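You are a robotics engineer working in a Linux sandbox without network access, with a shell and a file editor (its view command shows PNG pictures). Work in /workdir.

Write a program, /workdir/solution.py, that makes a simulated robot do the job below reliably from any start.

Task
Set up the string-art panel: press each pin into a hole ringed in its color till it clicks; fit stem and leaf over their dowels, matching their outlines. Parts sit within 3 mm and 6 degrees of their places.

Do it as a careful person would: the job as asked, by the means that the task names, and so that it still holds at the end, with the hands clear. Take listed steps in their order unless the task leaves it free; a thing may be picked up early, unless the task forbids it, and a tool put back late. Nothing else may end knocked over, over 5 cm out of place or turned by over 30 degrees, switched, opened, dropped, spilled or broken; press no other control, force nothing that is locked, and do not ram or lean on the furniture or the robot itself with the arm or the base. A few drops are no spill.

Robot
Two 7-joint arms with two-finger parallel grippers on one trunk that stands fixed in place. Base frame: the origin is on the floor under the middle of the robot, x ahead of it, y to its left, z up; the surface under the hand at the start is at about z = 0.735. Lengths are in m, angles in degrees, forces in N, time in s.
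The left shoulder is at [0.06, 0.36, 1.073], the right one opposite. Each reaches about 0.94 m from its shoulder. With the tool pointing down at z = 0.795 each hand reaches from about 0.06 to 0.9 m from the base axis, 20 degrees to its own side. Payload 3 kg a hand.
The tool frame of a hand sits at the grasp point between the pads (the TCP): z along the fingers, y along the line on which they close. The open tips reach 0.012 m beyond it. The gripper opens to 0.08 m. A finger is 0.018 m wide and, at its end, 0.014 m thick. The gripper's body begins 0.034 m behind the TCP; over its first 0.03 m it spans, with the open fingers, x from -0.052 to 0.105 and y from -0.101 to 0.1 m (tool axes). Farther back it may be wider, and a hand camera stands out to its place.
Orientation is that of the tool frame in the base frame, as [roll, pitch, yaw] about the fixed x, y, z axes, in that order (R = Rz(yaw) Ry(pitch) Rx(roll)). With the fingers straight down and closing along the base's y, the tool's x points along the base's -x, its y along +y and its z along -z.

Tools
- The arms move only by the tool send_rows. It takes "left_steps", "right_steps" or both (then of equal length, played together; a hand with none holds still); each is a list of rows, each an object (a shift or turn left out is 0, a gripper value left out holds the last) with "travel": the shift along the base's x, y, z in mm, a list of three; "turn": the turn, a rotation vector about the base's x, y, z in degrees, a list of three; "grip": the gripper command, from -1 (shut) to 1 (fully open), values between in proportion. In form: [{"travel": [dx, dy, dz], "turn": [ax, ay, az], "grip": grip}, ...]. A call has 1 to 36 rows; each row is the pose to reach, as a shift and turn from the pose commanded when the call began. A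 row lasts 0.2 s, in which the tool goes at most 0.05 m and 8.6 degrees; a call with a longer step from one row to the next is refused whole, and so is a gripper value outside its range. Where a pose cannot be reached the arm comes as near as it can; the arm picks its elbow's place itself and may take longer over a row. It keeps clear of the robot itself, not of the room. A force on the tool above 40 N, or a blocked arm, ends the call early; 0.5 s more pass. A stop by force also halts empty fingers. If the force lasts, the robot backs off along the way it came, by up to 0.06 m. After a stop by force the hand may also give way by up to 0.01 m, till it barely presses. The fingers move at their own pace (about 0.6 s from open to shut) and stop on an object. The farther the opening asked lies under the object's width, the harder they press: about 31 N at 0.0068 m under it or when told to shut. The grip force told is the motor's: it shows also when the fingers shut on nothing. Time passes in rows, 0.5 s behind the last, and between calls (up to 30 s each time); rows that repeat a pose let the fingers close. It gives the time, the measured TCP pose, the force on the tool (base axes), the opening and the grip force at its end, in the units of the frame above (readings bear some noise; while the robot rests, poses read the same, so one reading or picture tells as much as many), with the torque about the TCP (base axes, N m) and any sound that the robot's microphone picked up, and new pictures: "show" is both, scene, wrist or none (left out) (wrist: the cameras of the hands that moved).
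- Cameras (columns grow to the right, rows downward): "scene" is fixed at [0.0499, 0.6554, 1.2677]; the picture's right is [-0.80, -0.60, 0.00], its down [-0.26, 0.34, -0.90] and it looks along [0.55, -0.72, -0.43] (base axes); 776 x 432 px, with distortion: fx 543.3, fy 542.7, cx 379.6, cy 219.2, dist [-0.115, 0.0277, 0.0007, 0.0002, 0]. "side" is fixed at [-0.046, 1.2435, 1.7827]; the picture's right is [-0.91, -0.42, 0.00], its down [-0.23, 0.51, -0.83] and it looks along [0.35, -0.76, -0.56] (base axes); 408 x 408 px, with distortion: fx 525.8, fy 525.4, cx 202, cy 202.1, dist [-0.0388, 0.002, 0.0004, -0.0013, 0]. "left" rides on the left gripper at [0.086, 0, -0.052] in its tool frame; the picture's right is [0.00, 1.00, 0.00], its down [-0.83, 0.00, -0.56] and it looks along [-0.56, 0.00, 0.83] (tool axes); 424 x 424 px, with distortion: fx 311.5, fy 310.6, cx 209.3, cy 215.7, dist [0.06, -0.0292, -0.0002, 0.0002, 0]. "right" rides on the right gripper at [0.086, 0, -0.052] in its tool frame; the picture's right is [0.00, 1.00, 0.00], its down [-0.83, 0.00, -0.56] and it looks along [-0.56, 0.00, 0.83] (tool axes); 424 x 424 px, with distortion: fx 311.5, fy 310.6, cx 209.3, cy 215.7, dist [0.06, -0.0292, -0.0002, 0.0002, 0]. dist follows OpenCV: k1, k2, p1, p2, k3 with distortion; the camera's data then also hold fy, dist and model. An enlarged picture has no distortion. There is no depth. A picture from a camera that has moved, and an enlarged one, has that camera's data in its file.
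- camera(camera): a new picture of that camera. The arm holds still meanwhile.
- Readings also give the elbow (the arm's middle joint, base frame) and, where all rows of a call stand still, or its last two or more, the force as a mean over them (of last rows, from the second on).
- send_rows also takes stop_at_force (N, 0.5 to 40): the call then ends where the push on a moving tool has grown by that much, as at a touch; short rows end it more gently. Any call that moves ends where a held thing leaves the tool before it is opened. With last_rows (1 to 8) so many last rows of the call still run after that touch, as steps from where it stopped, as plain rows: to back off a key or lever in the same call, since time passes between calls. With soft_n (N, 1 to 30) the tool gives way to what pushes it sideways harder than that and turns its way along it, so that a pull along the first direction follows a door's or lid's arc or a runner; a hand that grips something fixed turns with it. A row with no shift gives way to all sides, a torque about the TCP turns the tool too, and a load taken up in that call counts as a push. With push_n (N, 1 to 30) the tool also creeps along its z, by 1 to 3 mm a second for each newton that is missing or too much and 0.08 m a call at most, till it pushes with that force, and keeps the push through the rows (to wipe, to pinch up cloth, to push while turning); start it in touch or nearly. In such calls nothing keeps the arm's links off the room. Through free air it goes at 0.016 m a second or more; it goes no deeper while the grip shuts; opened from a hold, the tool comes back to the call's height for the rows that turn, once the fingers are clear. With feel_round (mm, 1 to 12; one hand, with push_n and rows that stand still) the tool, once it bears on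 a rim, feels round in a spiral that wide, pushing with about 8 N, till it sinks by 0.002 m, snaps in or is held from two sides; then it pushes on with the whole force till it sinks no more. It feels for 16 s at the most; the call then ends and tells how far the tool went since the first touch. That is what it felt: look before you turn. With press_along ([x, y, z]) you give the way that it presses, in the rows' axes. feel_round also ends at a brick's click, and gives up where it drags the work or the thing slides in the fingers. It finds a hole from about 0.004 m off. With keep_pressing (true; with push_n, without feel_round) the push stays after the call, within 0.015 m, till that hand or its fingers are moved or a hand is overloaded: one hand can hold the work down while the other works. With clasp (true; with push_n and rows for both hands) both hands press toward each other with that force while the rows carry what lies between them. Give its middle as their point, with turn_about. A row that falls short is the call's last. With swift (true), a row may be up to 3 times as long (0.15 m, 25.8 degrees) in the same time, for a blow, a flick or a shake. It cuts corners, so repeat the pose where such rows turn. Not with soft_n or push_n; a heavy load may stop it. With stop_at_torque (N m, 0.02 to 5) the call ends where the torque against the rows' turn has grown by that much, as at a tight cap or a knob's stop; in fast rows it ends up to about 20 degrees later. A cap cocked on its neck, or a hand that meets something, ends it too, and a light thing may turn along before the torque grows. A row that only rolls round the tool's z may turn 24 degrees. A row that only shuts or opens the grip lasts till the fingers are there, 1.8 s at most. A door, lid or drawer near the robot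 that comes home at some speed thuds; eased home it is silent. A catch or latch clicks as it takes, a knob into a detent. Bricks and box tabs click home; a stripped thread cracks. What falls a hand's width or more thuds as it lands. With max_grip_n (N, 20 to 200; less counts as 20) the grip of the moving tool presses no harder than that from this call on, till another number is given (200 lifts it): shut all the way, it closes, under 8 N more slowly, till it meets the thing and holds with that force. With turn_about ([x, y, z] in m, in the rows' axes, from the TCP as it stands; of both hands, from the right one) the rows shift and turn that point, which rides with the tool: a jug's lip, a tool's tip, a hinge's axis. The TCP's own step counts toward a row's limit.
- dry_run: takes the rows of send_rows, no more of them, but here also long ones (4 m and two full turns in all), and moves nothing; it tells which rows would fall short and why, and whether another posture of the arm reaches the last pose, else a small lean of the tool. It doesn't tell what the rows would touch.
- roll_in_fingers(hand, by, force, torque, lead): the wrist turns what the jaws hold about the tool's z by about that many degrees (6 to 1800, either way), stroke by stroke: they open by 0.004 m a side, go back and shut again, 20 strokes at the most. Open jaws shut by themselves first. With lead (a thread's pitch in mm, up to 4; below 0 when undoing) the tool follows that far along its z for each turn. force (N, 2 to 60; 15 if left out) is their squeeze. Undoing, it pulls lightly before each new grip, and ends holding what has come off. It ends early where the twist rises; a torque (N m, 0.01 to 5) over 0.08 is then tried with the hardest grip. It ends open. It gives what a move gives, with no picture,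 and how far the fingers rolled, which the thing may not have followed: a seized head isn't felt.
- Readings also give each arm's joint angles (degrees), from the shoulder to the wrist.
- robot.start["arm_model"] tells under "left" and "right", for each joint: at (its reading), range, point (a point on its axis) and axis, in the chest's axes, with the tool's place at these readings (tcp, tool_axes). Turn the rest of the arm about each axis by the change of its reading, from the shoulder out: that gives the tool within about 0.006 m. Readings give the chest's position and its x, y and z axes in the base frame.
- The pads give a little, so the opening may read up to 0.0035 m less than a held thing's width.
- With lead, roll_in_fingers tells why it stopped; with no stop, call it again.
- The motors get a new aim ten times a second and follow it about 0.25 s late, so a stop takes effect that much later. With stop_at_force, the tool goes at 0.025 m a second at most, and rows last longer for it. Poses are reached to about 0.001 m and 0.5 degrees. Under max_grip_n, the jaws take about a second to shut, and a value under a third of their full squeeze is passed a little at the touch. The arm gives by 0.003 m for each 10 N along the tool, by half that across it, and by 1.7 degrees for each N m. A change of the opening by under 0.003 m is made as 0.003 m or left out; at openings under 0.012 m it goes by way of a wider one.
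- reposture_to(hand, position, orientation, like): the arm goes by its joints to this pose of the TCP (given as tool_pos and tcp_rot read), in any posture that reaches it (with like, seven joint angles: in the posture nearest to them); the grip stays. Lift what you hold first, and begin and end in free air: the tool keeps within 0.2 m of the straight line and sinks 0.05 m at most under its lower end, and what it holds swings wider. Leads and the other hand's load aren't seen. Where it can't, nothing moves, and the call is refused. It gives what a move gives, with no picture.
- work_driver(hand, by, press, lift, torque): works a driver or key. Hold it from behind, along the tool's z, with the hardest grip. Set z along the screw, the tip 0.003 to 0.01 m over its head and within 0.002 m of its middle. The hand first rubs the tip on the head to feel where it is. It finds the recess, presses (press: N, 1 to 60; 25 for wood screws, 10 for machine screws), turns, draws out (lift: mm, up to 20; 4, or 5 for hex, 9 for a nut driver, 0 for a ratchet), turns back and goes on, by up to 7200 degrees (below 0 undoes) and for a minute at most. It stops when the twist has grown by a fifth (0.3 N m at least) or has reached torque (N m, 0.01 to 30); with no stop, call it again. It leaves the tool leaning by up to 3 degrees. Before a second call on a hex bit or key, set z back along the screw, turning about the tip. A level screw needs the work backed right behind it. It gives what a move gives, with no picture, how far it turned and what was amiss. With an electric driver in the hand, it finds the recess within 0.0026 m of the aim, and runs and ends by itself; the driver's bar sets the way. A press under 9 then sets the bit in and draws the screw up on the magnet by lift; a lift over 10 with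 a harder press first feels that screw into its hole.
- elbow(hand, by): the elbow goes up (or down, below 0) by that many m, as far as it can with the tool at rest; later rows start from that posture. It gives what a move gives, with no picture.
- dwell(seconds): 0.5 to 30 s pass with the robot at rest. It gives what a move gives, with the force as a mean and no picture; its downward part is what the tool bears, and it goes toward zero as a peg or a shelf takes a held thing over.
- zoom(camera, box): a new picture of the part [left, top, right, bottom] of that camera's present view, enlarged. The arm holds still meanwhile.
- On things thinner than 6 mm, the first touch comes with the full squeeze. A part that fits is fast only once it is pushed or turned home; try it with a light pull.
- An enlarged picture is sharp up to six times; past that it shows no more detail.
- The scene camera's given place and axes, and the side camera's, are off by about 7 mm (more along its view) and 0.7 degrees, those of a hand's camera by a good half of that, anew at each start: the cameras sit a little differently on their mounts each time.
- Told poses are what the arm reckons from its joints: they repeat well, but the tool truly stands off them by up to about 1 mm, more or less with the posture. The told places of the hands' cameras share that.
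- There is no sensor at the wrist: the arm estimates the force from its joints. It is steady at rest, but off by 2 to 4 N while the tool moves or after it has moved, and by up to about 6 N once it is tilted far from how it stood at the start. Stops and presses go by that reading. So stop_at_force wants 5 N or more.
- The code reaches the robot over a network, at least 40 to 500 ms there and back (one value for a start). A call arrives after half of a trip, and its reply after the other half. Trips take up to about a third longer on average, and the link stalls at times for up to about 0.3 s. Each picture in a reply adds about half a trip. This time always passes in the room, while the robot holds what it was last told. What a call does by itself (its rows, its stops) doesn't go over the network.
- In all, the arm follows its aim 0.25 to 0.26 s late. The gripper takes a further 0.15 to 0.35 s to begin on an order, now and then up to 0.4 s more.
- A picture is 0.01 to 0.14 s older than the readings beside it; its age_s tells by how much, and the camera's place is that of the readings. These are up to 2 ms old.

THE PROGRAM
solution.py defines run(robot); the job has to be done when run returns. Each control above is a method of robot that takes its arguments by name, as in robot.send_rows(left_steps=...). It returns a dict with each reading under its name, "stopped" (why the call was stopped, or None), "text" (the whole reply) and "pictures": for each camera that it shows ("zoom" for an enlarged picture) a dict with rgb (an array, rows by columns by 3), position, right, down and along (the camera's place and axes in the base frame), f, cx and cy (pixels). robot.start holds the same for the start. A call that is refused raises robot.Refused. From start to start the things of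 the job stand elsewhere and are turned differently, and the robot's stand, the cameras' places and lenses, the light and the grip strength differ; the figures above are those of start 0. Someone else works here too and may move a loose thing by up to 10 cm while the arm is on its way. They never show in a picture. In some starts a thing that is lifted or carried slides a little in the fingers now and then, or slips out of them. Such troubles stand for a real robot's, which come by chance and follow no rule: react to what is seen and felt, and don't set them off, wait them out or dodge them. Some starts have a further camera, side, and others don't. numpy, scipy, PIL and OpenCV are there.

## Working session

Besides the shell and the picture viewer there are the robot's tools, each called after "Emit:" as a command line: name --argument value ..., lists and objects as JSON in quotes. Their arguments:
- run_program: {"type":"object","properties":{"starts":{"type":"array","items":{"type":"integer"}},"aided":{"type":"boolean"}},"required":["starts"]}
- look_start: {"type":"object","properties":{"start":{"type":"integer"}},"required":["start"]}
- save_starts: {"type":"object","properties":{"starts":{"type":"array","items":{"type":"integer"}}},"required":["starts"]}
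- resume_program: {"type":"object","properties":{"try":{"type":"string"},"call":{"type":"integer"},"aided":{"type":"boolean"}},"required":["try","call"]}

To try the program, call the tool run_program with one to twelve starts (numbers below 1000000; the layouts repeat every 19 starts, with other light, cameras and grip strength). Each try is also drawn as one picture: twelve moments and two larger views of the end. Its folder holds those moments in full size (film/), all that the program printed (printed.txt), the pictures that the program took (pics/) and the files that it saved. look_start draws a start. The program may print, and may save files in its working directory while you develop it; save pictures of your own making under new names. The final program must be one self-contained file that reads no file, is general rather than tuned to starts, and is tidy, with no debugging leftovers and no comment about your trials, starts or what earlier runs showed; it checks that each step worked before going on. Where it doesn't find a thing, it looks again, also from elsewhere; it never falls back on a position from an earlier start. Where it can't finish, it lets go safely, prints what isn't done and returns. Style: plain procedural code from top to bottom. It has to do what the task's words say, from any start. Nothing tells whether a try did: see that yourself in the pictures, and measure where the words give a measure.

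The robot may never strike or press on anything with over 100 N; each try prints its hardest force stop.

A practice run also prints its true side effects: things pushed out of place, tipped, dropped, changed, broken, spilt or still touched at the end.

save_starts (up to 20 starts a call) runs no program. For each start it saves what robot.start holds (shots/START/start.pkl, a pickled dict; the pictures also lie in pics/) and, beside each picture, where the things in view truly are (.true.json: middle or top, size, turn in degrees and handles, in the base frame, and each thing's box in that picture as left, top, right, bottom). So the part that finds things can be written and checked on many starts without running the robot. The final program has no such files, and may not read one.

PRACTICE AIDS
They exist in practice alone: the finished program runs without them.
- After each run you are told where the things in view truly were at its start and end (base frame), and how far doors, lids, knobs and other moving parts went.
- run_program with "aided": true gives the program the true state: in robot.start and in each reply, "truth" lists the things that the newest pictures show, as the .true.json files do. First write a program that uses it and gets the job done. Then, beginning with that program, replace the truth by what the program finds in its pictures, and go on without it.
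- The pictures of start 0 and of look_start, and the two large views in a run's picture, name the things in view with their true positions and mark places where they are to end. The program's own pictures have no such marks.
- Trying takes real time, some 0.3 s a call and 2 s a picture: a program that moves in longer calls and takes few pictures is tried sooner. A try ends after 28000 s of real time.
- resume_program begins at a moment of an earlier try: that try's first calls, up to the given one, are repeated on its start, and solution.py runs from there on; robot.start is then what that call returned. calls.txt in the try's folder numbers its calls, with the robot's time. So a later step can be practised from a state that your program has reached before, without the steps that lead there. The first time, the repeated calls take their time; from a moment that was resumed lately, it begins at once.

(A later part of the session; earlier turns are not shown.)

```bash
cd /workdir && cat src/c_panel.py src/d_parts.py
```

```text
# ---------------------------------------------------------------- the panel

def paint_panel(x, y):
    bright = (np.abs(x) < PANEL_HALF) & (np.abs(y) < PANEL_HALF)
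    bright &= np.hypot((np.abs(x) - 38 * MM) / 50, (y + 28 * MM) / 65) > MM
    bright &= np.hypot(x / 45, (y + 28 * MM) / 68) > MM
    for hole in HOLES:
        bright |= np.hypot(x - hole[0], y - hole[1]) < RING_RADIUS
    return bright


def search_panel(views, low, high, cell, angles, least=0.5):
    """Rough pose of the panel's face within an area, or None."""
    grid = make_grid(low, high, world["table"] + PANEL_THICK, cell)
    red = overhead(views, grid, "rgb")[0][..., 0].copy()
    best, pose = least, None
    for angle, stencil in turned_stencils(paint_panel, 0.118, cell, angles):
        score = cv2.matchTemplate(red, stencil, cv2.TM_CCOEFF_NORMED)
        if score.max() > best:
            i, j = np.array(np.unravel_index(score.argmax(), score.shape)) + len(stencil) // 2
            best, pose = score.max(), np.append(grid[i, j], angle)
    return pose


def find_ring(view, guess, slack):
    """Middle and colour of the printed ring near a point, or None."""
    cell = 0.25 * MM
    reach = 10 * MM
    grid = make_grid(guess - reach - slack, guess + reach + slack, guess[2], cell)
    stencil = next(turned_stencils(lambda x, y: (np.hypot(x, y) > 3.4 * MM) & (np.hypot(x, y) < RING_RADIUS),
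                                   reach, cell, [0]))[1]
    red = sampled(view["rgb"][..., 0], project(view, grid))
    score = cv2.matchTemplate(red, stencil, cv2.TM_CCOEFF_NORMED)
    if score.max() < 0.5:
        return None
    middle = grid[tuple(np.array(np.unravel_index(score.argmax(), score.shape)) + len(stencil) // 2)]
    rays = np.array([heading(a) for a in np.radians(np.arange(0, 360, 6))])
    radii = np.arange(6.0, 10.6, 0.1) * MM
    if sampled(unhidden(view).astype(np.float32), project(view, middle + rays[None] * reach)).min() < 0.99:
        return None
    for _ in range(2):
        strip = sampled(view["rgb"], project(view, middle + rays[:, None] * radii[:, None]))
        slope = np.linalg.norm(ndimage.gaussian_filter1d(strip, 4, axis=1, order=1, mode="nearest"), axis=2)
        weight = np.maximum(slope - 0.6 * slope.max(1, keepdims=True), 1e-9)
        edge = weight @ radii / weight.sum(1)
        clear = slope.max(1) > 0.6 * np.median(slope.max(1))
        design = np.column_stack([rays[clear, :2], np.ones(clear.sum())])
        fit = least_squares(lambda q: design @ q - edge[clear] / MM, [0, 0, 8], loss="cauchy", f_scale=0.1)
        middle = middle + np.append(fit.x[:2], 0) * MM
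    if (np.abs(fit.fun) < 0.3).sum() < 0.6 * len(rays) or abs(fit.x[2] - 8.2) > 0.8:
        return None
    red, _, blue = np.median(strip[:, :5].reshape(-1, 3), 0)
    return {"at": middle, "pixel": project(view, middle), "colour": "orange" if red > 1.5 * blue else "white"}


def find_rings(view, pose, slack):
    found = {k: find_ring(view, hole, slack) for k, hole in enumerate(placed(HOLES, pose))}
    return {k: ring for k, ring in found.items() if ring}


def find_dowel(view, guess):
    """Foot of the dowel near a point, or None."""
    cell = 0.2 * MM
    grid = make_grid(guess - 14 * MM, guess + 14 * MM, guess[2] + DOWEL_HEIGHT / 2, cell)
    rgb = sampled(cv2.GaussianBlur(view["rgb"], (0, 0), 1.5), project(view, grid)) + 8
    warmth = rgb[..., 0] / rgb[..., 2]
    warmth = warmth / np.median(warmth) - 1
    blobs = ndimage.label(warmth > max(0.06, 0.4 * np.percentile(warmth[30:-30, 30:-30], 95)))[0]
    sizes = np.bincount(blobs[45:-45, 45:-45].ravel(), minlength=2)
    blob = ndimage.binary_fill_holes(blobs == sizes[1:].argmax() + 1)
    if not 20 < blob.sum() * (cell / MM) ** 2 < 130:
        return None
    return grid[blob].mean(0) - UP * DOWEL_HEIGHT / 2


def over_panel(points, margin=0.0):
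    local = (points - world["panel"][:3]) @ turn("z", np.degrees(world["panel"][3]))
    return np.abs(local[..., :2]).max(-1) < PANEL_HALF + margin


def solve_mount(views, pose):
    """Where a hand's camera truly sits and where the panel lies, from several views of its rings."""
    sightings = []
    for view in views:
        rough = search_panel([view], pose[:2] - 0.15, pose[:2] + 0.15, 2 * MM, pose[3] + np.radians([-3, 0, 3]))
        rings = find_rings(view, pose if rough is None else rough, 10 * MM)
        if len(rings) >= 5:
            sightings.append((view, list(rings), np.array([ring["pixel"] for ring in rings.values()])))
    if len(sightings) < 3:
        return None
    start = np.concatenate([np.zeros(6), pose])
    spread = np.array([0.005, 0.005, 0.01, 0.01, 0.01, 0.01, 1, 1, 0.001, 1])

    def misses(q):
        parts = [(project(corrected(view, q[:6]), placed(HOLES[ks], q[6:])) - pixels).ravel()
                 for view, ks, pixels in sightings]
        return np.concatenate(parts + [0.5 * (q - start) / spread])

    fit = least_squares(misses, start, loss="soft_l1", f_scale=0.4, x_scale=0.002)
    if np.median(np.abs(fit.fun)) > 0.4 or np.percentile(np.abs(fit.fun), 90) > 1.5:
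        return None
    return fit.x[:6], fit.x[6:]


# ---------------------------------------------------------------- pins and cutouts in pictures

def ramp(values, zero, one):
    return np.clip((values - zero) / (one - zero), 0, 1).astype(np.float32)


def with_layers(view):
    """The view with layers that tell how much each pixel looks like each material, judged against the table."""
    rgb = cv2.GaussianBlur(view["rgb"], (0, 0), 0.8) + 8
    visible = unhidden(view) > 0
    level = rgb.max(2)
    ground = ground_points(view, world["table"] + PANEL_THICK)
    around = visible & (ground[..., 0] > world["nearest"] - 0.05) & ~over_panel(ground, 5 * MM)
    around = around if around.mean() > 0.15 else visible
    low, high = np.percentile(level[around], [8, 35])
    relative = rgb / np.median(rgb[around & (level >= low) & (level <= high)], 0)
    grey = around & (relative.max(2) < 1.2 * relative.min(2)) & (relative.min(2) < 1.7) & (level < 180)
    blur = min(0.02 * view["f"] / abs(view["eye"][2] - world["table"]), 60)
    for _ in range(2):
        weight = ndimage.binary_erosion(grey, iterations=2).astype(np.float32)[..., None]
        mean = (rgb * weight).sum((0, 1)) / (weight.sum() + 1) + 1
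        local = cv2.GaussianBlur(np.dstack([rgb * weight, weight])[::4, ::4], (0, 0), blur / 4)
        local = cv2.resize(local, rgb.shape[1::-1])
        local = (local[..., :3] + 0.003 * mean) / (local[..., 3:] + 0.003)
        relative = rgb / local
        tint = relative.max(2) / relative.min(2)
        grey = around & (tint < 1.2) & (relative.min(2) < 1.25)
    red, green, blue = relative.transpose(2, 0, 1)
    excess = relative.max(2) - np.minimum(relative.min(2), 1.2 * np.maximum(mean[1] / local[..., 1], 1))
    layers = {"table": ramp(excess / np.maximum(0.3, 0.42 * ndimage.maximum_filter(excess, 13)), 1.3, 0.7),
              "white": ramp(relative.min(2), 1.15, 1.45) * (1 - ramp(tint, 1.2, 1.35)),
              "orange": ramp(red / green, 1.35, 1.6) * ramp(red / blue, 1.9, 2.5),
              "wood": ramp(red / blue, 1.1, 1.25) * (1 - ramp(red / green, 1.35, 1.6)) * ramp(red / green, 0.9, 1.0),
              "stem": ramp(red / green, 1.15, 1.3) * ramp(red / blue, 1.25, 1.5),
              "leaf": ramp(green / red, 1.08, 1.2) * ramp(green / blue, 1.2, 1.45),
              "level": view["rgb"].max(2)}
    return dict(view, **{name: layer * visible for name, layer in layers.items()})


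def pin_radius(z):
    return np.interp(z, PIN_PROFILE[:, 0], PIN_PROFILE[:, 1], left=-1, right=-1)


def paint_pin(x, y):
    """Head, the band round the head, shank and the strips beside the shank of a pin lying along x."""
    x, y = x / MM, np.abs(y) / MM
    off = np.hypot(np.maximum(np.abs(x) - 4, 0), np.maximum(y - 4.5, 0))
    return [off < 1.2, (off > 4) & (off < 7) & (x < 6), (x > 16) & (x < 25) & (y < 2.1),
            (x > 17) & (x < 27) & (y > 4.5) & (y < 7.5)]


def paint_cutout(kind):
    """Face, holes and the band round a cutout."""
    canvas = np.zeros((400, 400), np.uint8)
    cv2.fillPoly(canvas, [np.round(OUTLINES[kind] / MM * 4 + 200).astype(np.int32)], 1)
    depth = (ndimage.distance_transform_edt(canvas) - ndimage.distance_transform_edt(1 - canvas)) / 4

    def paint(x, y):
        inside = ndimage.map_coordinates(depth, [y / MM * 4 + 200, x / MM * 4 + 200], order=1, cval=-99)
        hole = np.hypot(np.abs(x) - HOLE_OFFSET[kind], y) / MM
        return [(inside > 0.5) & (hole > 4.5), hole < 2.5, (inside < -1.5) & (inside > -7)]
    return paint


@functools.cache
def part_stencils(kind):
    """For each region of a part, a matrix that averages a 71 mm patch over it, one column for each turn."""
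    paint = paint_cutout(kind) if kind in OUTLINES else paint_pin
    stack = np.array([stencil for _, stencil in turned_stencils(paint, 35 * MM, MM, SEARCH_TURNS)])
    stack = stack.reshape(stack.shape[:2] + (-1,)).transpose(1, 2, 0)
    return stack / stack.sum(1, keepdims=True)


def patches(layer, cells):
    windows = np.lib.stride_tricks.sliding_window_view(np.pad(layer, 35), (71, 71))
    return windows[cells].reshape(-1, 71 * 71)


def peaks(score):
    return [tuple(cell) for cell in np.argwhere((score > 0.25) & (score == ndimage.maximum_filter(score, 21)))]


def standing_pin(kind, hole):
    return {"kind": kind, "at": hole + UP * PIN_COLLAR, "axes": hand_axes(), "floor": hole[2]}


def spot_lying(view, kind, low, high):
    """Candidates for pins or cutouts of one kind that lie on the table within an area."""
    is_cutout = kind in OUTLINES
    grid = make_grid(low, high, world["table"] + (CUTOUT_THICK if is_cutout else 7.5 * MM), MM)
    own, level = (sampled(view[name], project(view, grid)) for name in (kind, "level"))
    filled = cv2.blur(own, (9, 9))
    likely = filled * (1 - cv2.blur(own, (71, 71) if is_cutout else (23, 23))) * (filled > 0.5) * ~over_panel(grid)
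    cells = np.nonzero(likely > max(0.2, np.sort(likely, None)[-3000:][0]))
    own = patches(own, cells)
    if is_cutout:
        face, holes, band = part_stencils(kind)
        level = patches(level, cells)
        score = (own @ face) ** 3 * (1 - own @ band) * ramp(level @ holes / (level @ face + 1), 0.95, 0.4)
    else:
        head, band, shank, strips = part_stencils("pin")
        pixels = project(view, grid - UP * 3.5 * MM)
        wood, table = (patches(sampled(view[name], pixels), cells) for name in ("wood", "table"))
        score = (own @ head) * (1 - own @ band) * (wood @ shank) * np.sqrt(table @ strips)
    best, best_angle = np.zeros_like(filled), np.zeros_like(filled)
    best[cells], best_angle[cells] = score.max(1), np.degrees(SEARCH_TURNS[score.argmax(1)])
    lie = turn("y", 0 if is_cutout else 90 + PIN_DROOP)
    return [{"kind": kind, "at": grid[cell], "axes": turn("z", best_angle[cell]) @ lie, "floor": world["table"],
             "score": best[cell]} for cell in peaks(best)]


def spot_standing(view, kind, low, high):
    """Candidates for pins of one colour that stand in the wooden holder."""
    grid = make_grid(low, high, world["table"] + HOLDER_THICK, MM)
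    own, wood = (sampled(view[name], project(view, grid + UP * PIN_COLLAR)) for name in (kind, "wood"))
    radius = np.hypot(*np.mgrid[-16:17, -16:17])
    disc, ring = (region / region.sum() for region in (radius < 6.5, (radius > 10) & (radius < 16)))
    score = cv2.filter2D(own, -1, disc) * cv2.filter2D(wood * (1 - own), -1, ring) ** 2 * ~over_panel(grid)
    return [dict(standing_pin(kind, grid[cell]), score=score[cell]) for cell in peaks(score)]


def find_parts(view, kinds, low, high):
    """The pins and cutouts of some kinds that a view shows within an area."""
    parts = []
    for kind in kinds:
        parts += [fit_part([view], part, [3, 3, 0.3, 2, 2, 10]) for part in spot_lying(view, kind, low, high)]
        if kind in PIN_COLOURS:
            parts += [fit_part([view], part, [3, 3, 0.3, 1, 1, 1]) for part in spot_standing(view, kind, low, high)]
    return [dict(part, belief=part["match"] * np.sqrt(part["score"])) for part in parts]


def pin_contour(pin, eye):
    """Points on a pin's outline as seen from the eye, and the outward direction at each."""
    axis = pin["axes"][:, 2]
    side = unit(np.cross(axis, eye - pin["at"]))
    zs = np.arange(-4, 25.1, 0.5) * MM
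    points = [np.outer(zs, axis) + np.outer(pin_radius(zs), sign * side) for sign in (1, -1)]
    tangents = [np.tile(axis, (2 * len(zs), 1))]
    for z, radius in PIN_PROFILE[[0, 1, 2, 3, 6, 7, 9, 10]]:
        angles = np.arange(0, 2 * np.pi, 0.5 * MM / radius)
        spokes = np.outer(np.cos(angles), side) + np.outer(np.sin(angles), np.cross(axis, side))
        points.append(z * axis + radius * spokes)
        tangents.append(np.cross(axis, spokes))
    points, tangents = np.vstack(points), np.vstack(tangents)
    rays = unit(points + pin["at"] - eye)
    normals = unit(np.cross(tangents, rays))
    normals *= np.sign((normals * (points - np.outer(points @ axis, axis))).sum(1, keepdims=True))
    probes, depths = points + 0.15 * MM * normals, np.arange(-16, 16, 0.5) * MM
    along = (probes @ axis)[:, None] + np.outer(rays @ axis, depths)
    squares = (probes ** 2).sum(1)[:, None] + 2 * np.outer((probes * rays).sum(1), depths) + depths ** 2
    clear = (squares - along ** 2 > np.maximum(pin_radius(along), 0) ** 2).all(1)
    clear &= points[:, 2] + pin["at"][2] > pin.get("floor", -1) - MM
    return points[clear] + pin["at"], normals[clear]


def cutout_contour(part, eye):
    """Points on a cutout's outline and on the rims of its holes, and the outward direction at each."""
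    corners = OUTLINES[part["kind"]]
    points, outward = [], []
    for a, b in zip(corners, np.roll(corners, -1, 0)):
        for distance in np.arange(1.5 * MM, np.linalg.norm(b - a) - MM, MM):
            point = np.append(a + unit(b - a) * distance, 0)
            outward.append(unit([b[1] - a[1], a[0] - b[0], 0]))
            wall_shows = outward[-1] @ (part["axes"].T @ (eye - part["at"]) - point) > 0
            points.append(point - UP * CUTOUT_THICK * wall_shows)
    for sign in (1, -1):
        for angle in np.radians(np.arange(0, 360, 6)):
            points.append(heading(angle) * CUTOUT_BORE + [sign * HOLE_OFFSET[part["kind"]], 0, 0])
            outward.append(-heading(angle))
    points, outward = np.array(points) @ part["axes"].T + part["at"], np.array(outward) @ part["axes"].T
    normals = unit(np.cross(np.cross(part["axes"][:, 2], outward), points - eye))
    return points, normals * np.sign((normals * outward).sum(1, keepdims=True))


def contour(part, eye):
    return cutout_contour(part, eye) if part["kind"] in OUTLINES else pin_contour(part, eye)


def nearest_edges(view, points, normals, reach):
    """For each outline point: how far out the picture's edge lies, its contrast and whether it is bright inside."""
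    offsets = np.linspace(-reach, reach, 41)
    pixels = project(view, points[:, None] + normals[:, None] * offsets[:, None])
    pixel_size = np.linalg.norm(points.mean(0) - view["eye"]) / view["f"]
    sigma = max(1.0, pixel_size * 20 / reach)
    strip = sampled(cv2.GaussianBlur(view["rgb"], (0, 0), 0.8), pixels)
    change = ndimage.gaussian_filter1d(strip, sigma, axis=1, order=1, mode="nearest") * sigma * 2.5
    slope = np.linalg.norm(change, axis=2)
    peak = (np.sqrt(slope) * np.exp(-0.5 * (offsets / reach) ** 2)).argmax(1)
    rows = np.arange(len(points))
    near = np.abs(np.arange(41) - peak[:, None]) <= 3 * sigma
    weight = np.maximum(slope - 0.7 * slope[rows, peak][:, None], 1e-9) * near
    inside = (pixels.min((1, 2)) > 1) & (pixels.max((1, 2)) < len(view["rgb"]) - 2)
    return (weight @ offsets / weight.sum(1), slope[rows, peak] * inside,
            -np.sign(change[rows, peak].sum(1)) * pixel_size)


def fit_part(views, guess, spread, reach=2 * MM):
    """Move a part's outline onto the edges in the views; spread (mm, degrees) says how sure the guess is."""
    stiffness = 1 / np.concatenate([np.array(spread[:3]) * MM, np.radians(spread[3:]), [0.3]])
    part = dict(guess)
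    for fraction in (1, 1, 0.7, 0.5, 0.35, 0.25, 0, 0):
        rows, gaps, contrasts, reaches = [], [], [], []
        for view in views:
            points, normals = contour(part, view["eye"])
            width = max(fraction * reach, 0.6 * MM, 4 * np.linalg.norm(part["at"] - view["eye"]) / view["f"])
            gap, contrast, glow = nearest_edges(view, points, normals, width)
            rows.append(np.column_stack([normals, np.cross(points - part["at"], normals), glow]))
            gaps.append(gap)
            contrasts.append(contrast)
            reaches.append(np.full(len(gap), width))
        rows, gaps, contrasts, reaches = (np.concatenate(x) for x in (rows, gaps, contrasts, reaches))
        pull = np.concatenate([guess["at"] - part["at"],
                               Rotation.from_matrix(guess["axes"] @ part["axes"].T).as_rotvec(), [0.3]])
        step = np.zeros(7)
        for scale in (1.0, 0.5, 0.25, 0.15):
            weight = ramp(contrasts, 6, 25) / np.sqrt(1 + ((gaps - rows @ step) / (scale * reaches)) ** 4)
            weight = weight / (0.6 * reaches)
            step = np.linalg.lstsq(np.vstack([rows * weight[:, None], np.diag(stiffness)]),
                                   np.concatenate([gaps * weight, pull * stiffness]), rcond=None)[0]
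        part["at"] = part["at"] + step[:3]
        part["axes"] = Rotation.from_rotvec(step[3:6]).as_matrix() @ part["axes"]
    part["match"] = float(np.mean((np.abs(gaps - rows @ step) < 0.33 * reaches) & (contrasts > 10)))
    return part
```

```bash
cd /workdir && cat src/e_room.py src/f_motion.py
```

```text
# ---------------------------------------------------------------- room to work

def cells_of(points):
    index = np.round((np.clip(points[..., :2], CHART_LOW, CHART_HIGH) - CHART_LOW) / MM).astype(int)
    return index[..., 0], index[..., 1]


def chart(views, low, high):
    """Note where in an area the views show the bare table. Gives the mask of what they show covered."""
    grid = make_grid(np.round(low, 3), high, world["table"] + 8 * MM, MM)
    bare, seen = overhead(views, grid, "table")
    panel = over_panel(grid)
    world["bare"][cells_of(grid[seen])] = ndimage.median_filter((bare > 0.5) & ~panel, 3)[seen]
    return (bare <= 0.5) & seen & ~over_panel(grid, 15 * MM)


def chart_table(views):
    """Chart the whole table, and for each y the foot of the leaflets that lean at its far side."""
    covered = ndimage.binary_opening(chart(views, CHART_LOW, CHART_HIGH), np.ones((3, 11)))
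    blobs = ndimage.label(ndimage.binary_dilation(covered, np.ones((5, 1))))[0]
    leaflets = np.isin(blobs, blobs[-1]) & covered
    feet = np.where(leaflets.any(0), CHART_LOW[0] + leaflets.argmax(0) * MM, CHART_HIGH[0])
    world["leaflet_feet"] = ndimage.minimum_filter1d(feet, 31)


def headroom(position, angles):
    """How far the gripper's body stays above the things on the table."""
    points = hand_points() @ hand_axes(*angles).T + position
    behind_foot = points[:, 0] - world["leaflet_feet"][cells_of(points)[1]] + 5 * MM
    tops = np.clip(behind_foot * LEAFLET_SLOPE, CLUTTER_HEIGHT, LEAFLET_HEIGHT)
    tops = np.maximum(tops, POST_HEIGHT * (post_distance(points) < 22 * MM))
    return (points[:, 2] - tops).min() - world["table"]


def post_distance(points, but=None):
    """How far points are from the nearest dowel or standing pin."""
    posts = [part["at"] for part in world["parts"] if is_upright(part) and part["belief"] > 0.6 and part is not but]
    if world["panel"] is not None:
        posts += list(placed(np.vstack([HOLES[sorted(world["filled"])], *DOWELS.values()]), world["panel"]))
    return np.linalg.norm(points[..., None, :2] - np.reshape(posts, (-1, 3))[:, :2], axis=-1).min(-1, initial=1)


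@functools.cache
def hand_points():
    return np.vstack([box_points(low, high, 20) for low, high in HAND_BOXES]) * MM


def workable(hand, position, angles):
    """The angles with the yaw counted as the wrist can take it; None if out of reach or short of room."""
    fingers = hand_axes(*angles)[:, 2]
    arm = position - fingers * WRIST_BACK - SHOULDER * [1, SIDE[hand], 1]
    stretch = np.hypot(arm @ fingers, np.linalg.norm(np.cross(arm, fingers)) - WRIST_OFFSET)
    easy_yaw = np.degrees(np.arctan2(arm[1], arm[0])) - 45 * SIDE[hand]
    twist = (angles[0] - easy_yaw + 180) % 360 - 180
    if stretch > WRIST_REACH or abs(twist) > 150 or headroom(position, angles) < 0:
        return None
    return np.array([easy_yaw + twist, angles[1], angles[2]])


def is_upright(part):
    return part["kind"] in PIN_COLOURS and abs(part["axes"][2, 2]) > 0.7


def middle(part):
    return part["at"] + part["axes"][:, 2] * (PIN_TOP + PIN_TIP) / 2 * (part["kind"] in PIN_COLOURS)


def lengthwise(part):
    """The way a part points, in degrees."""
    x, y, _ = part["axes"][:, 0 if part["kind"] in OUTLINES else 2]
    return np.degrees(np.arctan2(y, x))


def silhouette(part):
    return contour(part, part["at"] + [0, 0.01, 1])[0]


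def cleared(bare, part):
    """A copy of the chart without a part."""
    canvas = bare.astype(np.uint8)
    hull = cv2.convexHull(np.column_stack(cells_of(silhouette(part))[::-1]).astype(np.int32))
    cv2.fillConvexPoly(canvas, hull, 1)
    cv2.polylines(canvas, [hull], True, 1, 4)
    return canvas > 0


def room_around(part):
    """A function that tells how far points are from the nearest other thing."""
    grid = make_grid(np.round(part["at"] - 0.08, 3), part["at"] + 0.08, 0, MM)
    free = cleared(world["bare"], part)[cells_of(grid)]
    if part["floor"] > world["table"] + 5 * MM:
        free = post_distance(grid, part) > 7 * MM
    free[0] = False
    room = (ndimage.distance_transform_edt(free) - ndimage.distance_transform_edt(~free) - 0.5) * MM
    return lambda points: ndimage.map_coordinates(room, np.moveaxis(points - grid[0, 0], -1, 0)[:2] / MM, order=1)


def place_fingers(outline, room, position, angles):
    """Where along the closing line each finger has the most play, and the lesser of the two plays."""
    axes = hand_axes(angles[0])
    corners = box_points([-FINGER_HALF_WIDTH, 0, -8 * MM], [FINGER_HALF_WIDTH, 0, FINGER_TIP], 1) @ turn("y", angles[1]).T
    back, front = corners[:, 0].min(), corners[:, 0].max()
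    sole = make_grid([back, 0], [front, FINGER_THICK], 0, MM).reshape(-1, 3)
    local = (outline - position) @ axes
    between = local[(local[:, 0] > back - 2 * MM) & (local[:, 0] < front + 2 * MM), 1]
    gaps = np.arange(6, 1, -0.5) * MM
    faces, plays = [], []
    for side in (1, -1):
        reach = (between * side).max() + gaps
        soles = (sole + reach[:, None, None] * [0, 1, 0]) * [1, side, 1]
        play = np.minimum(gaps, room(soles @ axes.T + position).min(1))
        faces.append(side * reach[play.argmax()])
        plays.append(play.max())
    return faces, min(plays)


def reaching_down(point, angles):
    """Tool position with the pads over a point of a surface and the finger tips just clear of it."""
    axes = hand_axes(*angles)
    lowest = FINGER_TIP * abs(axes[2, 2]) + FINGER_HALF_WIDTH * abs(axes[2, 0])
    pad = axes @ [-3 * MM * np.sign(np.round(angles[1])), 0, 7 * MM]
    return point - pad * [1, 1, 0] + UP * (lowest + 1.2 * MM)


def plan_grip(hand, part):
    """The best grip from above. A grip that isn't 'direct' only serves to move the part to a better place."""
    outline, room, upright = silhouette(part), room_around(part), is_upright(part)
    floor = part["at"][2] + PIN_SEAT[2] - FINGER_TIP - MM if upright else part["floor"]
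    grips = []
    for skew in range(0, 360, 10):
        slant = 0 if upright else abs((skew + 90) % 180 - 90)
        point = np.append((part["at"] if slant < 45 else middle(part))[:2], floor)
        leans = ([lengthwise(part) + skew, pitch, 0] for pitch in (0, 12, -12, 22, 30, -20) if not 40 < slant < 80)
        angles = first_of(workable(hand, reaching_down(point, lean), lean) for lean in leans)
        if angles is None:
            continue
        axes = hand_axes(angles[0])
        direct = slant == 0 and can_finish(hand, part, angles)
        flaw = 2.2 * (not direct) + 0.04 * min(slant, 100 - slant) + 0.03 * abs(angles[1])
        for slide in (0, -2, 2, -4, 4):
            position = reaching_down(point, angles) + axes[:, 0] * slide * MM
            faces, play = place_fingers(outline, room, position, angles)
            merit = min(play / MM, 4) - flaw - 0.15 * abs(slide) - 0.002 * abs(angles[0] + 60 * SIDE[hand])
            grips.append({"hand": hand, "position": position + axes[:, 1] * np.mean(faces), "angles": angles,
                          "opening": faces[0] - faces[1], "direct": direct, "merit": merit})
    return max(grips, key=lambda grip: grip["merit"], default=None)


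def can_finish(hand, part, angles):
    """Whether a hand that takes a part at these angles can bring it to its place without putting it down."""
    if is_upright(part):
        return angles[1] == 0
    if part["kind"] in PIN_COLOURS:
        return hand == "right" and hand_axes(*angles)[:, 2] @ part["axes"][:, 2] > -0.03
    seat = cutout_seat(placed(DOWELS[part["kind"]], world["panel"]), part["kind"])
    return workable(hand, seat["at"], angles + [lengthwise(seat) - lengthwise(part), 0, 0]) is not None


def cutout_seat(dowels, kind):
    x, y, _ = dowels[1] - dowels[0]
    return {"kind": kind, "at": np.mean(dowels, 0) + UP * CUTOUT_THICK, "axes": turn("z", np.degrees(np.arctan2(y, x)))}


def best_grip(part):
    grips = [grip for grip in (plan_grip(hand, part) for hand in SIDE) if grip]
    return max(grips, key=lambda grip: grip["merit"] + 0.5 * (grip["hand"] == "right"), default=None)


def free_spot(near):
    """An open place on the table that both hands reach, no nearer its front edge than other things lay."""
    x, y = world["panel"][:2]
    spots = make_grid([world["nearest"], y - 0.3], [x + 0.1, y + 0.3], world["table"], 5 * MM).reshape(-1, 3)
    room = ndimage.distance_transform_edt(world["bare"])[cells_of(spots)] * MM
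    stretch = np.max([np.linalg.norm(spots + UP * WRIST_BACK - SHOULDER * [1, side, 1], axis=1) for side in (1, -1)], 0)
    merit = (np.minimum(room, 0.05) + 0.2 * np.minimum(spots[:, 0] - world["nearest"], 0.05)
             - np.maximum(stretch - 0.04 - WRIST_REACH, 0) - 0.02 * np.linalg.norm(spots - near, axis=1))
    return spots[merit.argmax()]


# ---------------------------------------------------------------- moving and looking

class Setback(Exception):
    """A step did not work out."""


def send(robot, hand, rows, **options):
    world["reply"] = robot.send_rows(**{hand + "_steps": rows}, **options)
    world["yaw"][hand] = tool_angles(hand)[0]
    world["sounds"].append(str(world["reply"].get("heard")))
    return world["reply"]


def tool_pose(hand):
    reply = world["reply"]
    return np.array(reply[hand + "_tool_pos"]), turn("xyz", reply[hand + "_tcp_rot"])


def opening(hand):
    return world["reply"][hand + "_width"]


def force(hand):
    return np.array(world["reply"][hand + "_wrist_force"])


def hand_angles(axes, near_yaw):
    """Yaw, pitch and roll of tool axes, with the yaw counted from the nearest full turn."""
    yaw, roll, pitch = Rotation.from_matrix(axes @ np.diag([-1.0, 1.0, -1.0])).as_euler("ZXY", degrees=True)
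    return np.array([near_yaw + (yaw - near_yaw + 180) % 360 - 180, pitch, -roll])


def tool_angles(hand):
    return hand_angles(tool_pose(hand)[1], world["yaw"][hand])


def row(start, position, axes):
    spin = Rotation.from_matrix(axes @ start[1].T).as_rotvec(degrees=True)
    return {"travel": ((position - start[0]) / MM).tolist(), "turn": spin.tolist()}


def move(robot, hand, position, angles=None, stride=30 * MM, pivot=(0, 0, 0), **options):
    """Move the tool so that the pivot (tool axes) goes in a straight line. Tells why it stopped early, if so."""
    start, axes = world["aim"][hand]
    first = hand_angles(axes, world["yaw"][hand])
    angles = first if angles is None else np.asarray(angles, float)
    start, goal = start + axes @ pivot, position + hand_axes(*angles) @ pivot
    count = int(max(np.linalg.norm(goal - start) / stride, np.abs(angles - first).sum() / 8)) + 1
    for shares in np.array_split(np.arange(1, count + 1) / count, (count + 20) // 21):
        rows = []
        for share in shares:
            axes = hand_axes(*(first + (angles - first) * share))
            pose = (start + (goal - start) * share - axes @ pivot, axes)
            rows.append(row(world["aim"][hand], *pose))
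        stopped = send(robot, hand, rows + rows[-1:], **options)["stopped"]
        world["aim"][hand] = tool_pose(hand) if stopped else pose
        if stopped:
            return stopped
    return None


def go(robot, hand, position, angles=None, **options):
    """Move through free air and make sure that the tool got there."""
    for _ in range(3):
        stopped = move(robot, hand, position, angles, **options)
        miss = row(tool_pose(hand), np.asarray(position), world["aim"][hand][1])
        if not stopped and np.linalg.norm(miss["travel"]) < 2 and np.linalg.norm(miss["turn"]) < 1.5:
            return
        world["aim"][hand] = tool_pose(hand)
        if stopped:
            break
    raise Setback(f"the {hand} hand fell short ({stopped})")


def rise(robot, hand, height, **options):
    """Go straight up till the tool is at least this high above the table."""
    position = tool_pose(hand)[0]
    if position[2] < world["table"] + height - 3 * MM:
        go(robot, hand, np.append(position[:2], world["table"] + height), **options)


def travel(robot, hand, position, angles):
    """Go to a pose by a way that is high enough to clear everything on the table."""
    start, first = tool_pose(hand)[0], tool_angles(hand)
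    position, angles = np.asarray(position, float), np.asarray(angles, float)
    if np.linalg.norm(position - start) < 2 * MM and np.abs(angles - first).max() < 1:
        return
    for height in np.arange(TRAVEL_HEIGHT, 0.38, 0.02):
        begin_at, end_at = (np.maximum(point, [-9, -9, world["table"] + height]) for point in (start, position))
        if all(headroom(begin_at + (end_at - begin_at) * share, first + (angles - first) * share) > 0.015
               for share in np.linspace(0, 1, 30)):
            break
    rise(robot, hand, height)
    go(robot, hand, end_at, angles)
    if end_at[2] > position[2]:
        go(robot, hand, position, angles)


def make_way(robot, hand):
    """Send the other hand to its resting place."""
    other = "left" if hand == "right" else "right"
    travel(robot, other, *REST[other])


def set_opening(robot, hand, width):
    send(robot, hand, [{"grip": float(np.clip(2 * width / WIDE_OPEN - 1, -1, 1))}] * 2)


def look(robot, hand, at=None, radius=None):
    """A picture of a hand's camera: all of it, or enlarged round a point."""
    size = world["lens"][hand]["size"]
    box = [0, 0, size, size]
    if at is not None:
        position, axes = tool_pose(hand)
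        view = in_tool(dict(world["lens"][hand], hand=hand))
        local = axes.T @ (at - position)
        half = int(np.clip(radius * view["f"] / ((local - view["eye"]) @ view["axes"][:, 2]), size / 12, size / 2))
        u, v = np.clip(project(view, local), half, size - half).astype(int).tolist()
        box = [u - half, v - half, u + half, v + half]
    return make_view(hand, robot.zoom(camera=hand, box=box)["pictures"]["zoom"], opening(hand))


def hover(robot, hand, point, height, near_yaw):
    """Bring a hand's camera over a point, as nearly plumb as reach and room allow."""
    inward = unit((SHOULDER * [1, SIDE[hand], 1] - point) * [1, 1, 0])
    options = itertools.product((0, 0.03, 0.06, 0.12), (0, 0.04, 0.08), range(-180, 180, 20))
    for back, extra, swing in sorted(options, key=lambda o: 3000 * o[0] + 800 * o[1] + abs(o[2])):
        position = point + inward * back + UP * (height + extra) - hand_axes(near_yaw + swing, 24) @ EYE
        angles = workable(hand, position - UP * 0.02, [near_yaw + swing, 24, 0])
        if angles is not None:
            make_way(robot, hand)
            travel(robot, hand, position, angles)
            return
    raise Setback(f"the {hand} hand can't get a view of {np.round(point, 2)}")


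def begin(robot):
    world.clear()
    size = np.round((CHART_HIGH - CHART_LOW) / MM).astype(int) + 1
    world.update(reply=robot.start, sounds=[], yaw={}, aim={}, lens={}, mount={}, mount_error={},
                 table=TABLE_HEIGHT, bare=np.zeros(size, bool), leaflet_feet=np.full(size[1], CHART_HIGH[0]),
                 panel=None, parts=[], ring_colours={}, filled=set(), fitted=set())
    for hand in SIDE:
        position, axes = world["aim"][hand] = tool_pose(hand)
        world["yaw"][hand] = 0.0
        world["mount_error"][hand] = np.zeros(6)
        view = make_view(hand, robot.start["pictures"][hand], opening(hand))
        world["mount"][hand] = (axes.T @ (view["eye"] - position), axes.T @ view["axes"])
        world["lens"][hand] = {"f": view["f"], "centre": view["centre"], "size": len(view["rgb"])}
```

```bash
cd /workdir && cat src/g_survey.py src/h_handle.py src/i_place.py
```

```text
# ---------------------------------------------------------------- finding things

def survey(robot, height=0.0):
    """Pictures of the whole table from both hands."""
    views = []
    for hand, other in (("right", "left"), ("left", "right")):
        travel(robot, other, [0.45, 0.45 * SIDE[other], 1.04], [0, 0, 0])
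        set_opening(robot, hand, WIDE_OPEN)
        for position, angles in LOOKOUTS[hand]:
            rise(robot, hand, position[2] - world["table"])
            go(robot, hand, position + UP * height, angles)
            views.append(look(robot, hand))
    return views


def calibrate(robot, hand):
    """Measure how a hand's camera sits on its mount by looking at the panel's rings from several sides."""
    make_way(robot, hand)
    views = []
    for yaw, pitch, distance in ((0, 20, 0.26), (-50, 0, 0.24), (0, 0, 0.19), (70, 10, 0.24), (35, 10, 0.28)) * 2:
        angles = [-SIDE[hand] * yaw, pitch, 0]
        travel(robot, hand, world["panel"][:3] - hand_axes(*angles) @ (EYE + GAZE * distance), angles)
        views.append(look(robot, hand))
        solution = solve_mount(views[-4:], world["panel"]) if len(views) >= 4 else None
        if solution:
            world["mount_error"][hand], world["panel"] = solution
            world["panel"][2] = world["table"] + PANEL_THICK
            return
    raise Setback(f"the {hand} camera can't make out the panel's rings")


def track_panel(*views):
    """Update the panel's pose and its rings' colours. Tells whether the views show it."""
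    pose = world["panel"]
    if pose is not None:
        pose = search_panel(views, pose[:2] - 0.135, pose[:2] + 0.135, 2 * MM, pose[3] + np.radians(range(-3, 4)), 0.75)
    if pose is None:
        pose = search_panel(views, CHART_LOW, CHART_HIGH, 4 * MM, np.radians(range(0, 360, 4)), 0.5)
    if pose is not None:
        pose = search_panel(views, pose[:2] - 0.125, pose[:2] + 0.125, MM, pose[3] + np.radians(range(-3, 4)), 0.5)
    if pose is None:
        return False
    world["panel"] = pose
    for view in views:
        for hole, ring in find_rings(view, pose, 5 * MM).items():
            world["ring_colours"].setdefault(hole, ring["colour"])
    return True


def wanted():
    """The kinds of the parts that are not in place yet, once for each part."""
    pins = [colour for hole, colour in world["ring_colours"].items() if hole not in world["filled"]]
    return pins + [kind for kind in OUTLINES if kind not in world["fitted"]]


def take_stock(views):
    """Chart the table and list the loose parts that the views show."""
    views = [with_layers(view) for view in views]
    chart_table(views)
    found = []
    for view in views:
        centre = view["eye"] + view["axes"][:, 2] * (view["eye"][2] - world["table"])
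        found += find_parts(view, set(wanted()), centre - 0.24, centre + 0.24)
    world["parts"] = []
    for part in sorted(found, key=lambda part: -part["belief"]):
        known = any(np.linalg.norm(part["at"] - other["at"]) < 12 * MM for other in world["parts"])
        before_leaflets = part["at"][0] < world["leaflet_feet"][cells_of(part["at"])[1]]
        if part["belief"] > 0.4 and before_leaflets and not known:
            world["parts"].append(dict(part, tries=0))
    world["nearest"] = min([world["nearest"]] + [part["at"][0] for part in world["parts"] if part["belief"] > 0.7])


def get_ready(robot):
    """Find the panel, calibrate both hand cameras on it and list the parts."""
    for hand in SIDE:
        rise(robot, hand, 0.305)
    for height in (0, 0.03, 0.06):
        views = survey(robot, height)
        if track_panel(*views):
            break
    else:
        raise Setback("the panel is nowhere to be seen")
    world["nearest"] = world["panel"][0] - PANEL_HALF
    chart_table([with_layers(view) for view in views])
    for hand in SIDE:
        calibrate(robot, hand)
    take_stock([corrected(view, world["mount_error"][view["hand"]]) for view in views])


def next_part(kinds):
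    """Of the likeliest candidates for the wanted parts, the one that is easiest to take; or None."""
    choices = []
    for kind in kinds:
        parts = [part for part in world["parts"] if part["kind"] == kind and part["tries"] < 4]
        for part in sorted(parts, key=lambda part: -part["belief"])[:wanted().count(kind)]:
            grip = best_grip(part)
            choices.append(((grip["merit"] if grip else -20) + part["belief"] - 3 * part["tries"], part, grip))
    if not choices:
        return None, None
    _, part, grip = max(choices, key=lambda choice: choice[0])
    return part, grip["hand"] if grip else "left" if part["at"][1] > 0 else "right"


def forget(part):
    world["parts"] = [other for other in world["parts"] if other is not part]


def inspect(robot, hand, part):
    """Look at a part from straight above and update it, following it if it has been moved a little way."""
    for _ in range(2):
        centre = middle(part)
        hover(robot, hand, centre, 0.24, -40 * SIDE[hand])
        for radius in (0.06, 0.16):
            view = with_layers(look(robot, hand, centre, radius))
            chart([view], centre - radius, centre + radius)
            others = [other["at"] for other in world["parts"] if other is not part and other["kind"] == part["kind"]]
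            found = [new for new in find_parts(view, [part["kind"]], centre - radius, centre + radius)
                     if new["belief"] > 0.45 and all(np.linalg.norm(new["at"] - at) > 8 * MM for at in others)]
            if found:
                break
        else:
            break
        part.update(max(found, key=lambda new: new["belief"] - np.linalg.norm(middle(new) - centre)))
        if np.linalg.norm(middle(part) - centre) < 15 * MM:
            return
    forget(part)
    raise Setback(f"no {part['kind']} part lies near {np.round(part['at'][:2], 2)}")


# ---------------------------------------------------------------- taking and holding

def into_tool(hand, part):
    position, axes = tool_pose(hand)
    return {"kind": part["kind"], "at": axes.T @ (part["at"] - position), "axes": axes.T @ part["axes"]}


def out_of_tool(hand, held):
    position, axes = tool_pose(hand)
    return {"kind": held["kind"], "at": position + axes @ held["at"], "axes": axes @ held["axes"]}


def holds(hand):
    return opening(hand) > 2 * MM and world["reply"][hand + "_gripper_force"] > 8


def in_hand(robot, hand, guess):
    """Measure how a part sits in the fingers, in tool axes."""
    if not holds(hand):
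        raise Setback(f"the {guess['kind']} part is not in the {hand} hand")
    radius = 34 * MM if guess["kind"] in OUTLINES else 25 * MM
    view = in_tool(look(robot, hand, middle(out_of_tool(hand, guess)), radius))
    fits = []
    for tilt, x, z in itertools.product((0, -15, 15, -30, 30), (0, -4, 4), (0, 4, -4)):
        nudged = dict(guess, at=guess["at"] + np.array([x, 0, z]) * MM, axes=turn("y", tilt) @ guess["axes"])
        fits.append(fit_part([view], nudged, [3, 1, 3, 4, 10, 6]))
        if fits[-1]["match"] > 0.62:
            break
    held = max(fits, key=lambda fit: fit["match"])
    if held["match"] < 0.4:
        raise Setback(f"the {guess['kind']} part sits badly in the {hand} hand")
    return held


def pick(robot, part, grip):
    """Take a part as planned and lift it. Gives where it should sit in the tool."""
    hand, position, angles = grip["hand"], grip["position"], grip["angles"]
    make_way(robot, hand)
    set_opening(robot, hand, grip["opening"])
    travel(robot, hand, position + UP * 0.03, angles)
    view = with_layers(look(robot, hand, middle(part), 0.035))
    seen = fit_part([view], part, [2, 2, 0.3, 2, 2, 4])
    if seen["match"] > 0.6:
        position = position + (seen["at"] - part["at"]) * [1, 1, 0]
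        part.update(seen)
    elif sampled(view[part["kind"]], project(view, part["at"][None, None] + UP * 3 * MM)) < 0.2:
        raise Setback(f"the {part['kind']} part has gone from under the hand")
    stopped = move(robot, hand, position, angles, stop_at_force=7)
    if tool_pose(hand)[0][2] > position[2] + 2.5 * MM:
        raise Setback(f"the fingers met something beside the {part['kind']} part ({stopped})")
    set_opening(robot, hand, 0)
    held = into_tool(hand, part)
    if grip["direct"]:
        held["at"][1] = 0
    if not holds(hand):
        raise Setback(f"the fingers missed the {part['kind']} part")
    rise(robot, hand, TRAVEL_HEIGHT, stride=15 * MM)
    if not holds(hand):
        raise Setback(f"the {part['kind']} part slipped out as it was lifted")
    world["bare"] = cleared(world["bare"], part)
    forget(part)
    return held


def put_down(robot, hand, pitch=0):
    """Lay what a hand holds on an open place of the table and open the fingers."""
    make_way(robot, hand)
    lean = np.radians(pitch)
    position = free_spot(tool_pose(hand)[0]) + UP * (FINGER_TIP * np.cos(lean) + FINGER_HALF_WIDTH * np.sin(lean) + 2 * MM)
    options = (workable(hand, position + UP * 0.04 * np.sin(lean), [world["yaw"][hand] + swing, pitch, 0])
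               for swing in sorted(range(-180, 180, 15), key=abs))
    angles = next((angles for angles in options if angles is not None), [0, pitch, 0])
    travel(robot, hand, position + UP * 0.03, angles)
    move(robot, hand, position, angles, stop_at_force=6)
    set_opening(robot, hand, max(opening(hand) + 10 * MM, 24 * MM))


def relocate(robot, hand, part, held):
    """Move a part from an awkward place to an open one."""
    put_down(robot, hand, 45 if is_upright(part) else 0)
    world["parts"].append(dict(part, **out_of_tool(hand, held), floor=world["table"], belief=5))
    rise(robot, hand, TRAVEL_HEIGHT)


def swing_of(pin):
    """Angle between a held pin and the fingers, positive toward the camera."""
    return np.degrees(np.arctan2(pin["axes"][0, 2], pin["axes"][2, 2]))


def regrasp(robot, held):
    """The left hand holds the pin by its shank while the right hand swings round behind the head."""
    meeting = np.array([max(0.5, world["panel"][0] - 0.03), -0.05, world["table"] + HANDOVER_HEIGHT])
    vise = REST["left"][1]
    angles = [90, -5 - max(swing_of(held), 0), 0]
    travel(robot, "right", meeting - hand_axes(*angles) @ held["at"], angles)

    def on_shank(pin):
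        across, _, along = np.abs(hand_axes(*vise).T @ pin["axes"][:, 2])
        depth = max(PIN_COLLAR + 1.5 * MM, (tool_pose("right")[0] - pin["at"]) @ pin["axes"][:, 2] + 14 * MM)
        return pin["at"] + pin["axes"][:, 2] * (depth + 9 * MM * (across + along)) - hand_axes(*vise)[:, 2] * 3 * MM

    if abs(opening("left") - 24 * MM) > 2 * MM:
        set_opening(robot, "left", 24 * MM)
    go(robot, "left", on_shank(out_of_tool("right", held)) + [0, 0.035, 0], vise, stride=45 * MM)
    held = in_hand(robot, "right", held)
    go(robot, "left", on_shank(out_of_tool("right", held)), vise, stride=12 * MM)
    set_opening(robot, "left", 0)
    if not holds("left"):
        raise Setback("the left hand missed the pin's shank")
    pin = out_of_tool("right", held)
    set_opening(robot, "right", 24 * MM)
    angles = [90, angles[1] + swing_of(held), 0]
    go(robot, "right", pin["at"] - hand_axes(*angles) @ PIN_SEAT, angles, pivot=PIN_SEAT)
    set_opening(robot, "right", 0)
    if abs(opening("right") - 13 * MM) > 2.5 * MM:
        raise Setback("the right hand missed the pin's head")
    held = into_tool("right", pin)
    set_opening(robot, "left", 24 * MM)
    go(robot, "left", *REST["left"], stride=45 * MM)
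    return held


# ---------------------------------------------------------------- placing

def over_the_panel(robot, hand):
    """Look where the panel lies now."""
    for height, yaw in ((0.29, 60), (0.38, 20), (0.42, -40)):
        hover(robot, hand, world["panel"][:3], height, -yaw * SIDE[hand])
        if track_panel(look(robot, hand)):
            return
    raise Setback("the panel is not to be seen")


def tool_for(held, seat, near_yaw):
    """Tool position and angles that bring a held part to its seat. A pin may be turned any way about its axis."""
    axes = seat["axes"] @ held["axes"].T
    if held["kind"] in PIN_COLOURS:
        lean = np.cross(held["axes"][:, 2], UP)
        axes = hand_axes(near_yaw) @ Rotation.from_rotvec(unit(lean) * np.arcsin(np.linalg.norm(lean))).as_matrix()
    angles = hand_angles(axes, near_yaw)
    if abs(angles[1]) > 25 or abs(angles[2]) > 7:
        raise Setback(f"the {held['kind']} part has turned in the fingers")
    return seat["at"] - axes @ held["at"], angles


def press_home(robot, hand, home, angles, depth):
    """Bring a part that hangs over its seat in by depth and press it home. Tells whether it got there."""
    move(robot, hand, home + UP * (depth - 3.5 * MM), angles, stride=2 * MM, stop_at_force=7)
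    for _ in range(1):
        if tool_pose(hand)[0][2] > home[2] + depth - 2 * MM:
            return False
    world["sounds"].clear()
    rest_force = force(hand)[2]
    lead = MM
    move(robot, hand, home - UP * lead, angles, stride=2 * MM)
    while True:
        push, gap = force(hand)[2] - rest_force, tool_pose(hand)[0][2] - home[2]
        clicked = any("snap" in sound or "click" in sound for sound in world["sounds"])
        if push > (12 if gap < MM else 34) or lead > 20 * MM or world["reply"]["stopped"]:
            break
        lead += 2 * MM
        move(robot, hand, home - UP * lead, angles, stride=3 * MM)
    move(robot, hand, np.append(home[:2], tool_pose(hand)[0][2]), angles, stride=4 * MM)
    return clicked or gap < 1.5 * MM


def insert_pin(robot, hand, held):
    """Press the pin in a hand into an empty hole that is ringed in its colour."""
    for attempt in range(4):
        over_the_panel(robot, hand)
        holes = placed(HOLES, world["panel"])
        options = [(hole, workable(hand, holes[hole] + UP * 0.02, [-yaw * SIDE[hand], 0, 0]))
                   for yaw in (50, 0) for hole, colour in world["ring_colours"].items()
                   if colour == held["kind"] and hole not in world["filled"]]
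        options = [option for option in options if option[1] is not None]
        if not options:
            raise Setback(f"the {hand} hand reaches no empty {held['kind']} hole")
        hole, (yaw, _, _) = options[attempt % len(options)]
        depth = PIN_TIP - PIN_COLLAR
        home, angles = tool_for(held, standing_pin(held["kind"], holes[hole]), yaw)
        travel(robot, hand, home + UP * (depth + 0.02), angles)
        held = in_hand(robot, hand, held)
        ring = find_ring(look(robot, hand, holes[hole], 0.02), holes[hole], 5 * MM)
        if ring is None or ring["colour"] != held["kind"]:
            print("no ring")
            continue
        seat = standing_pin(held["kind"], ring["at"])
        home, angles = tool_for(held, seat, yaw)
        go(robot, hand, home + UP * (depth + 2 * MM), angles)
        if not press_home(robot, hand, home, angles, depth):
            print("not in")
            continue
        set_opening(robot, hand, 21 * MM)
        go(robot, hand, home + UP * 0.03, angles)
        pin = fit_part([look(robot, hand, seat["at"], 0.025)], seat, [0.3, 0.3, 3, 1, 1, 1])
        world["filled"].add(hole)
        return
    raise Setback(f"the {held['kind']} pin won't go in")


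def fit_cutout(robot, hand, held):
    """Fit the cutout in a hand over its two dowels."""
    kind = held["kind"]
    for attempt in range(4):
        over_the_panel(robot, hand)
        dowels = placed(DOWELS[kind], world["panel"])
        home, angles = tool_for(held, cutout_seat(dowels, kind), -70 * SIDE[hand])
        travel(robot, hand, home + UP * 0.055 - hand_axes(*angles)[:, 0] * 0.012, angles)
        held = in_hand(robot, hand, held)
        view = look(robot, hand, dowels.mean(0), 0.03)
        dowels = [find_dowel(view, dowel) for dowel in dowels]
        if any(dowel is None for dowel in dowels) or abs(np.linalg.norm(dowels[1] - dowels[0]) - 2 * HOLE_OFFSET[kind]) > MM:
            print("no dowels", dowels)
            continue
        seat = cutout_seat(dowels, kind)
        home, angles = tool_for(held, seat, angles[0])
        go(robot, hand, home + UP * (DOWEL_HEIGHT + 12 * MM), angles)
        go(robot, hand, home + UP * (DOWEL_HEIGHT + 2 * MM), angles)
        if not press_home(robot, hand, home, angles, DOWEL_HEIGHT):
            print("not on")
            continue
        set_opening(robot, hand, opening(hand) + 8 * MM)
        go(robot, hand, home + UP * 0.045, angles)
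        part = fit_part([look(robot, hand, seat["at"], 0.035)], seat, [0.5, 0.5, 3, 3, 3, 3])
        world["fitted"].add(kind)
        return
    raise Setback(f"the {kind} won't go over its dowels")


# ---------------------------------------------------------------- the job

def handle(robot, part, hand):
    """Take one part and bring it to its place, or to where it can be taken better."""
    part["tries"] += 1
    inspect(robot, hand, part)
    grip = best_grip(part)
    if grip is None:
        raise Setback(f"neither hand can get at the {part['kind']} part")
    hand = grip["hand"]
    held = pick(robot, part, grip)
    if not grip["direct"]:
        relocate(robot, hand, part, held)
    elif part["kind"] in OUTLINES:
        fit_cutout(robot, hand, held)
    elif is_upright(part):
        insert_pin(robot, hand, held)
    else:
        insert_pin(robot, hand, regrasp(robot, in_hand(robot, hand, held)))


def recover(robot):
    """Get both hands empty and clear of things."""
    if holds("left") and holds("right") or not holds("left"):
        pass
    if np.linalg.norm(tool_pose("left")[0] - tool_pose("right")[0]) < 0.1:
        set_opening(robot, "left" if holds("right") else "right", 24 * MM)
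        go(robot, "left", *REST["left"])
    for hand in SIDE:
        rise(robot, hand, TRAVEL_HEIGHT)
    for hand in SIDE:
        if holds(hand):
            put_down(robot, hand, 45 if opening(hand) < 15 * MM else 0)
            rise(robot, hand, TRAVEL_HEIGHT)


def place_all(robot, kinds):
    """Bring all parts of some kinds to their places, as far as that can be done."""
    searches = 0
    for _ in range(12 + 4 * len(wanted())):
        if not set(kinds) & set(wanted()):
            return
        part, hand = next_part(kinds)
        try:
            if part is not None:
                handle(robot, part, hand)
            elif searches < 3:
                views = survey(robot, 0.02 * searches)
                searches += 1
                track_panel(*views)
                take_stock(views)
            else:
                return
        except Setback as setback:
            print("Setback:", setback)
            recover(robot)


def run(robot):
    begin(robot)
    get_ready(robot)
    for kinds in (PIN_COLOURS, ["stem"], ["leaf"]):
        place_all(robot, kinds)
    for hand in SIDE:
        make_way(robot, hand)
    print("Not done:", wanted())
```

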